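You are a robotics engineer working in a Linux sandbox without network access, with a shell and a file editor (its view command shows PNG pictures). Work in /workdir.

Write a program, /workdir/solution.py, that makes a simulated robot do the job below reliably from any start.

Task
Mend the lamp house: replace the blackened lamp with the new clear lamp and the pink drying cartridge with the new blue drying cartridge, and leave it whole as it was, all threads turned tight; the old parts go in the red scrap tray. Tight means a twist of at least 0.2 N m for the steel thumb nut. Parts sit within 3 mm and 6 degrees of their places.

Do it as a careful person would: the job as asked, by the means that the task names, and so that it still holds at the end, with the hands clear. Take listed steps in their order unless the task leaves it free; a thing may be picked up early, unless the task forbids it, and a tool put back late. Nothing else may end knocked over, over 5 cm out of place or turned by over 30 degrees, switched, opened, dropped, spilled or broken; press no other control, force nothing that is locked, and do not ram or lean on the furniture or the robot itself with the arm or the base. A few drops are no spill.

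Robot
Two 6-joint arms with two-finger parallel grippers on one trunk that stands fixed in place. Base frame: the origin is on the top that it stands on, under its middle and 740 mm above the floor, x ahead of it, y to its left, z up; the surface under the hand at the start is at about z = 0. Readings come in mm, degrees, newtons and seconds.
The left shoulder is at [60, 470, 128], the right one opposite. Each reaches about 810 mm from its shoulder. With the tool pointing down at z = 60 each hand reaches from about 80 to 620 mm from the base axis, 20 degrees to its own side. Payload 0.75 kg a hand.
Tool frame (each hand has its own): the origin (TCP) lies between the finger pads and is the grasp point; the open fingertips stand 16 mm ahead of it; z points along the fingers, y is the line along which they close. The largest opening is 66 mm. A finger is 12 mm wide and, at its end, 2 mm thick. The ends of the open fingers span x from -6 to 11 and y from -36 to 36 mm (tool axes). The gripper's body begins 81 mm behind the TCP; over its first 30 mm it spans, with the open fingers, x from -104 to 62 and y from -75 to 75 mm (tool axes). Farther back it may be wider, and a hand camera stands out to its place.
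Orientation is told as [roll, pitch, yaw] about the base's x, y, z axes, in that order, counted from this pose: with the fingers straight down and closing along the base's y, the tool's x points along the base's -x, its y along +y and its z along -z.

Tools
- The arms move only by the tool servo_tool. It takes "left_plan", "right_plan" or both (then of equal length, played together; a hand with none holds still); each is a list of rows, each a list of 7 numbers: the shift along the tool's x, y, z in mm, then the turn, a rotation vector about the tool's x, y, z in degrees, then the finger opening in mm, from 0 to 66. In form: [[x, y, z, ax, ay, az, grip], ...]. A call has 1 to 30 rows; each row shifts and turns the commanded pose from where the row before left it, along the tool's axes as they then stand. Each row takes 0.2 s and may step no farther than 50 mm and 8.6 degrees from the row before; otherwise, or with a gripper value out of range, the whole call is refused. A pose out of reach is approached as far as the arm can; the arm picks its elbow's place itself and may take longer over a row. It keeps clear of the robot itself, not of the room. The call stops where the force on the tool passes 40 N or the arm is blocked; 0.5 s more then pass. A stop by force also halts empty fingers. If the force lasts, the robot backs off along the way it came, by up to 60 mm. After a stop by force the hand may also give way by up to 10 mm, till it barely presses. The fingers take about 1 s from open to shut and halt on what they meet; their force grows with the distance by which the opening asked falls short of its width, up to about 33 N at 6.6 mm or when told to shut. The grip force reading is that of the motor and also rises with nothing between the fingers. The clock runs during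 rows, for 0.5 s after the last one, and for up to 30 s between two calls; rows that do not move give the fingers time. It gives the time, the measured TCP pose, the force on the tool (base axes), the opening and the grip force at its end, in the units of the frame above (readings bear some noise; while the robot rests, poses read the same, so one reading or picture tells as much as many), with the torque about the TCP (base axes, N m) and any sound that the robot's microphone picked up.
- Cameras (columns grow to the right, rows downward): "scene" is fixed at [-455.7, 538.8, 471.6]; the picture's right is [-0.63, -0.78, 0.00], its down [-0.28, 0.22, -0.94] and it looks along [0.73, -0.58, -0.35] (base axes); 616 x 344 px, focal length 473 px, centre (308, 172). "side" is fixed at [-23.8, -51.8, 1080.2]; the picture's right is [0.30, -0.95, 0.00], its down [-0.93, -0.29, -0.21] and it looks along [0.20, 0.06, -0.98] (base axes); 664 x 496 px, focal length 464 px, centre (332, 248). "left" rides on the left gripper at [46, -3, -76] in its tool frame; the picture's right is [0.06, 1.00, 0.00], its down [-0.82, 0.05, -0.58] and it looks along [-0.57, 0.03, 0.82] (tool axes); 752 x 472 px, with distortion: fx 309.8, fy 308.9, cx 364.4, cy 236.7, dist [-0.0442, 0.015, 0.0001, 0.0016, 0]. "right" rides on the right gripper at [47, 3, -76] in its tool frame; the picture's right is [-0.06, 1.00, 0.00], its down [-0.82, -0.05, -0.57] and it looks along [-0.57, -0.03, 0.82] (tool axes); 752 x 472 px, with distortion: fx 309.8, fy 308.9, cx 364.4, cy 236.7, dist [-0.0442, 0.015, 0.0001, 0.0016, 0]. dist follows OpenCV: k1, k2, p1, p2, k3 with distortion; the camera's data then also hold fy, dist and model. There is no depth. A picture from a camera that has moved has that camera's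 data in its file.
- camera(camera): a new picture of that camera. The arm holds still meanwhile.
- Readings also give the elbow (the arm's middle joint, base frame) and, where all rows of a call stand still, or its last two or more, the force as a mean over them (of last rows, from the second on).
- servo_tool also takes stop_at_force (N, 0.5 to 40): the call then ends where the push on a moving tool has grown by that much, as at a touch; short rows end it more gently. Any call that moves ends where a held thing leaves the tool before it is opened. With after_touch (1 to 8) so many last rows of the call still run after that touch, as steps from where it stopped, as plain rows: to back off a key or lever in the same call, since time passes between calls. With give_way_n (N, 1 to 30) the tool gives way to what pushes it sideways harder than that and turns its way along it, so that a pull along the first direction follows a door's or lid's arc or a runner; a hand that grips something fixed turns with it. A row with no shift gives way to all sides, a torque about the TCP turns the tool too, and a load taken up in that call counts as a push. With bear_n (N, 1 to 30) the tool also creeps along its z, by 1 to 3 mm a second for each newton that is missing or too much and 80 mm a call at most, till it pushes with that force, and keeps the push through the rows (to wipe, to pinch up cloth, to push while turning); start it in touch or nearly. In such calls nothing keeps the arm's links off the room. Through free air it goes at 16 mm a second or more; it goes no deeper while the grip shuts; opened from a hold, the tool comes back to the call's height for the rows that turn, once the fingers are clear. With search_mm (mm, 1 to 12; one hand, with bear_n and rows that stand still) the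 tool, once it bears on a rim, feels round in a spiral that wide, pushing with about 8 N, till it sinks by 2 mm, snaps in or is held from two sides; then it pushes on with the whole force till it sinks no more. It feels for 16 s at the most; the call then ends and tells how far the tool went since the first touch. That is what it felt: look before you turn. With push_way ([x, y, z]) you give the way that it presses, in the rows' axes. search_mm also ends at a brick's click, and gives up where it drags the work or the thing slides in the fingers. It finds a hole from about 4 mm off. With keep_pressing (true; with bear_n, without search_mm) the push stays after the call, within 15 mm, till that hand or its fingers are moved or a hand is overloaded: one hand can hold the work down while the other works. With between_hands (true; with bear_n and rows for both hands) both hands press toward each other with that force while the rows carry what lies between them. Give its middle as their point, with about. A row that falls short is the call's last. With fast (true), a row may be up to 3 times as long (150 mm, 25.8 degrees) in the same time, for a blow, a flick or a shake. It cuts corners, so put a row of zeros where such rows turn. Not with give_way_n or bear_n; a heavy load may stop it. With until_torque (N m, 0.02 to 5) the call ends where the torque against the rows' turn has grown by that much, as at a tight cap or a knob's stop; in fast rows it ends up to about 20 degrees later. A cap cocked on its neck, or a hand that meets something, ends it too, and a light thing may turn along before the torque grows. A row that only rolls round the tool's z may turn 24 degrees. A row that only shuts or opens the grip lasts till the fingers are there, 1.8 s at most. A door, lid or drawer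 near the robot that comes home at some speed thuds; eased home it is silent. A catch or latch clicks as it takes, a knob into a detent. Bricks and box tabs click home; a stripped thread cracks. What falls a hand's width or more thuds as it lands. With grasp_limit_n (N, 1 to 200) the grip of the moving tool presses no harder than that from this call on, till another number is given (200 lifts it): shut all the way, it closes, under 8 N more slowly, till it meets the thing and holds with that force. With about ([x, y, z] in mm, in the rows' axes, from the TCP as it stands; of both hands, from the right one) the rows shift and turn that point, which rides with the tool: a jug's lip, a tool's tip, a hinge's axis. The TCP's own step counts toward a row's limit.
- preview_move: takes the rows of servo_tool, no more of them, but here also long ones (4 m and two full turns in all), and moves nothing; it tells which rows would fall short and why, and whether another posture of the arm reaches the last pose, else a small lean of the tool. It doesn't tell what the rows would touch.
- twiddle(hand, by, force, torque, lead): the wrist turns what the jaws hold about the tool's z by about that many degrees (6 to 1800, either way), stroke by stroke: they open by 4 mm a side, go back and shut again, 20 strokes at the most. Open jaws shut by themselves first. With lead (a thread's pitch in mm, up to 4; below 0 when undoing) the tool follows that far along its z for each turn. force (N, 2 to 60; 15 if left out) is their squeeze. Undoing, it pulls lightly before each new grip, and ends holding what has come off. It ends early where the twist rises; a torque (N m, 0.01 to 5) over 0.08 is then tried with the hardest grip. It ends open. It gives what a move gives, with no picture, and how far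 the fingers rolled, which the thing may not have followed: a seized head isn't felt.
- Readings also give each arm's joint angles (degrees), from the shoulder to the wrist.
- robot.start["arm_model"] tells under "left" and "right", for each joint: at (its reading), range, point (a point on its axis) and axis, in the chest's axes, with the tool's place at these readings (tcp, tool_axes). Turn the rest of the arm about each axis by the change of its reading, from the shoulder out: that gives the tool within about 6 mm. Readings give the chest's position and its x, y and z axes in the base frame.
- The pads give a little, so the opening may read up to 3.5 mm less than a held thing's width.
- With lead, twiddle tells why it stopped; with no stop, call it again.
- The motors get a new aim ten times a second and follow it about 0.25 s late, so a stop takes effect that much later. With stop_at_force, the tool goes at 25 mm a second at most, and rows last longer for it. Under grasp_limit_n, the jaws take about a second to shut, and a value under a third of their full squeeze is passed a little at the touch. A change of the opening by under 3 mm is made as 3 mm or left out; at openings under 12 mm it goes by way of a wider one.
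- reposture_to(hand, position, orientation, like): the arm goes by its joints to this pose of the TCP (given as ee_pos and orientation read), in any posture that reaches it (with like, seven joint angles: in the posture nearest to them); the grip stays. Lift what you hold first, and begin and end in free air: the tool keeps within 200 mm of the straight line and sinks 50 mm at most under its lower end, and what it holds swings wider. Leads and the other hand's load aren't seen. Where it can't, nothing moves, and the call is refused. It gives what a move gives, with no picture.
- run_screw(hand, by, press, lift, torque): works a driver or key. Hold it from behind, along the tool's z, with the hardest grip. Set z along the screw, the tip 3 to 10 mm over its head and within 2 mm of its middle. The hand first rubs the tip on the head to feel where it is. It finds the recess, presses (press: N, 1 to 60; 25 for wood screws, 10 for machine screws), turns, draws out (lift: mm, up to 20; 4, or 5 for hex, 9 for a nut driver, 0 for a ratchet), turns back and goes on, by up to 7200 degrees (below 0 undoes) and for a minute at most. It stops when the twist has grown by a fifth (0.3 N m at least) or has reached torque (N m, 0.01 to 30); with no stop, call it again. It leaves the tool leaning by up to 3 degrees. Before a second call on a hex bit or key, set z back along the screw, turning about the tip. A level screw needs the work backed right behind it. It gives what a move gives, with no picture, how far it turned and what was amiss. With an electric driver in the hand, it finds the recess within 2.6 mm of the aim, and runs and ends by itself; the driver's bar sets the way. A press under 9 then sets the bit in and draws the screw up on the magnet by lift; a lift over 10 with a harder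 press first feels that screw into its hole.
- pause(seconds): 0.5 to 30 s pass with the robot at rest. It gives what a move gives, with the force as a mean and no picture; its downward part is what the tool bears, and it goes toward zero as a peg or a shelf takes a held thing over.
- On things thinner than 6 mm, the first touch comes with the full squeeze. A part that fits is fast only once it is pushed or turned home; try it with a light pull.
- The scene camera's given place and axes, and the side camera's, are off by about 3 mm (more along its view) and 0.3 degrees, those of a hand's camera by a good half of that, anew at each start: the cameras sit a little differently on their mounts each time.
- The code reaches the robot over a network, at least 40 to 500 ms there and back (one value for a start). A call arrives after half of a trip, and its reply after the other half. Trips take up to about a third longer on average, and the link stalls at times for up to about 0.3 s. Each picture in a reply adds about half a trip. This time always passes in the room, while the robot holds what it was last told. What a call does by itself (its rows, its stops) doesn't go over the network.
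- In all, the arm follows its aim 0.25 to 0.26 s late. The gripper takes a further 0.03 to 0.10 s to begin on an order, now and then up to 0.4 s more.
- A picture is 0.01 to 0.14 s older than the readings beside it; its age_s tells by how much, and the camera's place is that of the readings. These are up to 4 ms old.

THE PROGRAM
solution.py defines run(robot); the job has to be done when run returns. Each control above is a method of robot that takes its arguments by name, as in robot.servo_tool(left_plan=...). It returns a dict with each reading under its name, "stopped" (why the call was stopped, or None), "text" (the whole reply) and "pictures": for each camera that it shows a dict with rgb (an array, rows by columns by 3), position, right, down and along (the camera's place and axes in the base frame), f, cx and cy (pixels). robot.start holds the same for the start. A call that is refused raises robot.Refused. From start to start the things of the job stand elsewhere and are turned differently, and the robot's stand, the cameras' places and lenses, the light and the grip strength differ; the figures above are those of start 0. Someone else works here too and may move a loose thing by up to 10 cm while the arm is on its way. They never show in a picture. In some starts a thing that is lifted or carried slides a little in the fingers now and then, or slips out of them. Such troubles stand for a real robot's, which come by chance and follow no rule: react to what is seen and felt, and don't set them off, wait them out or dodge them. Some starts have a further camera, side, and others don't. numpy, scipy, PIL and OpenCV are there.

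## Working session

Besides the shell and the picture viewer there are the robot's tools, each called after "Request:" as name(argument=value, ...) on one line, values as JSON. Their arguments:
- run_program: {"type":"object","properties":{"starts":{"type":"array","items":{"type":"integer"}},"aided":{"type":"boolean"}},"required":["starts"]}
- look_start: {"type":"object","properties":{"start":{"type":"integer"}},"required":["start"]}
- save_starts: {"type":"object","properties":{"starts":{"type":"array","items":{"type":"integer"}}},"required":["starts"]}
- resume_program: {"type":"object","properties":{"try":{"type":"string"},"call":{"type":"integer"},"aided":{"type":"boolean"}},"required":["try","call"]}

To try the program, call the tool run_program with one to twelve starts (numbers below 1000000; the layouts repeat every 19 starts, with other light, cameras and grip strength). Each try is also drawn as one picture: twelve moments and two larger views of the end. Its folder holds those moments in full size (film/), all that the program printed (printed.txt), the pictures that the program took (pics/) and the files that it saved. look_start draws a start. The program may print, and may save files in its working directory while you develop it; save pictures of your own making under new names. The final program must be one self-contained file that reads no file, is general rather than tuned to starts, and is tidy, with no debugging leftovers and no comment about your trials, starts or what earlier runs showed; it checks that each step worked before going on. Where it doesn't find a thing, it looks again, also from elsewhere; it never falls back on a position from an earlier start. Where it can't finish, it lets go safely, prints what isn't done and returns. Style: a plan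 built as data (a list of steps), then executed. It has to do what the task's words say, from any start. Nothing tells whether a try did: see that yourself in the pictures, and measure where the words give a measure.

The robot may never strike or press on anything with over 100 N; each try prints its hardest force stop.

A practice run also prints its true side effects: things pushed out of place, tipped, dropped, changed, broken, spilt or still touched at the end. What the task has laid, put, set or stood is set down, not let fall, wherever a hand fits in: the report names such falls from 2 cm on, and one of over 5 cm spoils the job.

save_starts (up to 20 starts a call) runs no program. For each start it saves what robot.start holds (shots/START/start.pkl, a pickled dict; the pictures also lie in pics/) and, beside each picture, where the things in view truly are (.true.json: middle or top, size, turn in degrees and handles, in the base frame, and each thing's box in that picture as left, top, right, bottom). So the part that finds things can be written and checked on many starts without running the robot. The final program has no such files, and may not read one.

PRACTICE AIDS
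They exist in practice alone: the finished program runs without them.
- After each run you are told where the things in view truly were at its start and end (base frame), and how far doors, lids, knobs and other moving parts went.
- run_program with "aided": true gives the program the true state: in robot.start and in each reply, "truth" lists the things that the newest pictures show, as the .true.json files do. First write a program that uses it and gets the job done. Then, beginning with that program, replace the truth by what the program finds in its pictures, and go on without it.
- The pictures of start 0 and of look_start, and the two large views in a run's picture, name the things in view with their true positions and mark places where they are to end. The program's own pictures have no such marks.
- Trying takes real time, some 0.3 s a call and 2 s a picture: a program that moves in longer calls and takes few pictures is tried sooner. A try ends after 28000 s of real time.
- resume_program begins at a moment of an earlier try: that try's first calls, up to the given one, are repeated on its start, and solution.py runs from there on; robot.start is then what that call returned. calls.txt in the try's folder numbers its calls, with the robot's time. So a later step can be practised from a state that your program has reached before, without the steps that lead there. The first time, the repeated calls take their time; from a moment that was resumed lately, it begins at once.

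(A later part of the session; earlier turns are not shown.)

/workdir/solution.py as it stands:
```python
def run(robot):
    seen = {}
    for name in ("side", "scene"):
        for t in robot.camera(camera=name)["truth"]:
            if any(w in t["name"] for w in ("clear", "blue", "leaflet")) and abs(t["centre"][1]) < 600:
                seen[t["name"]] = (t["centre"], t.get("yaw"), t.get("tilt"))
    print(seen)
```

```bash
cd /workdir && cp final_v4.py solution.py && cmp final_v4.py solution.py && echo "solution.py == final_v4.py" && python3 -m py_compile solution.py && echo compiled
echo "--- imports"; grep -nE "^(import|from) " solution.py
echo "--- file access / aids / leftovers"; grep -nE "open\(|imread|imwrite|pickle|np\.(load|save)|truth|aided|devlog|TODO|start [0-9]+|run 0[0-9]+" solution.py
echo "--- prints"; grep -n "print(" solution.py
echo "--- tail"; tail -75 solution.py
echo "--- last batch"; for d in runs/087_start*; do echo "$d: $(tr '\n' '|' < $d/printed.txt | cut -c1-330)"; done
```

```text
solution.py == final_v4.py
compiled
--- imports
7:from functools import cached_property, lru_cache
8:from itertools import product
10:import cv2
11:import numpy as np
12:from scipy.optimize import least_squares
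13:from scipy.spatial import ConvexHull
14:from scipy.spatial.transform import Rotation
--- file access / aids / leftovers
--- prints
799:            print(f"the {self.side} arm tries the straight way: {refusal}")
1713:    def without_print(self, view, thing):
1722:        room, views = self.room, [self.without_print(view, thing) for view in self.fixed_views()]
1733:            share = view and room.refind(thing, self.without_print(view, thing), target, 240,
2311:                print(f"{name}: {hitch}")
2330:        print("Not done: " + "; ".join(name for name, *_ in steps) + ".")
2332:        print("The lamp house is mended.")
--- tail
            arm.grip = nut.grasp.opening
            self.approach(arm, nut, lambda: self.over_nut(nut.T, low), 40)
        while stops < 2 and turns < 9:
            angle, pace = (32, 3) if stops else (high - low, 22 if turns + (high - low) / 360 < 5.6 else 10)
            first = np.clip(arm.q[5], low, high - angle)
            arm.jaws(nut.grasp.opening - 2)
            arm.roll(first - arm.q[5])
            self.close_in(arm, house, lambda: self.over_nut(nut.T, first), 1.3)
            self.grip(arm, nut)
            lean = self.against_creep(nut, home) * (pace > 10)
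            turned = arm.roll(angle, -angle / 360, 2, pace, lean, until_torque=TIGHT)
            turns, stops = turns + turned / 360, (stops + 1) * bool(arm.stopped)
            nut.put(pose(np.r_[nut.local[:2, 3], max(102 - turns, 96)]), house)
        self.let_go(arm, nut.grasp.opening, 40)
        if turns < 5:
            self.pick(arm, nut, nut.grasp, None)
            raise Hitch("a thumb nut jams before it is down")
        if stops < 2:
            raise Hitch("a thumb nut does not get tight")

    # ---- running the plan

    def recover(self):
        """After a hitch: note what has slipped out of a hand, back away from what was hit, find what is in doubt."""
        for arm in self.arms:
            blocked = "force" in (arm.stopped or "") or "block" in (arm.stopped or "")
            for part in self.room.carried_by(arm):
                arm.jaws(0)
                if arm.width < part.grasp.width - 7:
                    part.lose()
            loaded = self.room.carried_by(arm)
            if not loaded and not arm.grip:
                arm.jaws(min(arm.width + 12, 66))
            self.bumped |= blocked
            _, room, free = self.room.clearance(arm, [arm.T], arm.width, *loaded)
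            if blocked or room[0] < -2.5 or free[0] < -4:
                back, inward = Z if loaded else -arm.T[:3, 2], unit((arm.kin.shoulder - arm.T[:3, 3]) * (1, 1, 0))
                poses = [shifted(arm.T, 25 * (back + share * inward)) for share in (0, 0.5, -0.5, 1, -1)]
                arm.push(poses[np.argmax(np.minimum(arm.reach(poses)[3], 1))], 0 * Z, pace=6)
                arm.aim = arm.read
        for thing in self.room.things:
            if thing.doubted:
                thing.doubted = False
                self.eyes.hunt(thing)

    def attempt(self, name, action, *arguments):
        for tried in range(self.TRIES):
            try:
                if tried:
                    self.recover()
                action(*arguments)
                return True
            except (Hitch, ValueError, cv2.error) as hitch:
                print(f"{name}: {hitch}")
        return False

    def let_go_of_all(self):
        for arm in self.arms:
            for part in self.room.carried_by(arm):
                self.bring(part, lambda: self.room.table_sites(
                    part, lambda spots: np.linalg.norm(spots - part.middle, axis=1) / 100, 60),
                    lambda: part.host is None)
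        self.clear()


def run(robot):
    mender = Mender(robot)
    steps = mender.steps()
    while steps and mender.attempt(*steps[0]):
        steps.pop(0)
    if steps:
        mender.attempt("let go safely", mender.let_go_of_all)
        print("Not done: " + "; ".join(name for name, *_ in steps) + ".")
    else:
        print("The lamp house is mended.")
--- last batch
runs/087_start194: The lamp house is mended.|
runs/087_start195: The lamp house is mended.|
runs/087_start196: take off the hood: the right arm was stopped: stopped in row 5 (right hand): the held thing left the tool; the commanded pose is now the measured one|The lamp house is mended.|
runs/087_start197: The lamp house is mended.|
runs/087_start198: The lamp house is mended.|
runs/087_start199: The lamp house is mended.|
runs/087_start200: The lamp house is mended.|
runs/087_start201: put on and tighten a thumb nut: the thumb nut has moved|The lamp house is mended.|
runs/087_start202: The lamp house is mended.|
runs/087_start204: put on and tighten a thumb nut: the left arm was stopped: stopped in row 5 (left hand): the held thing left the tool; the commanded pose is now the measured one|put on and tighten a thumb nut: the thumb nut has moved|The lamp house is mended.|
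runs/087_start205: The lamp house is mended.|
runs/087_start206: The lamp house is mended.|
```

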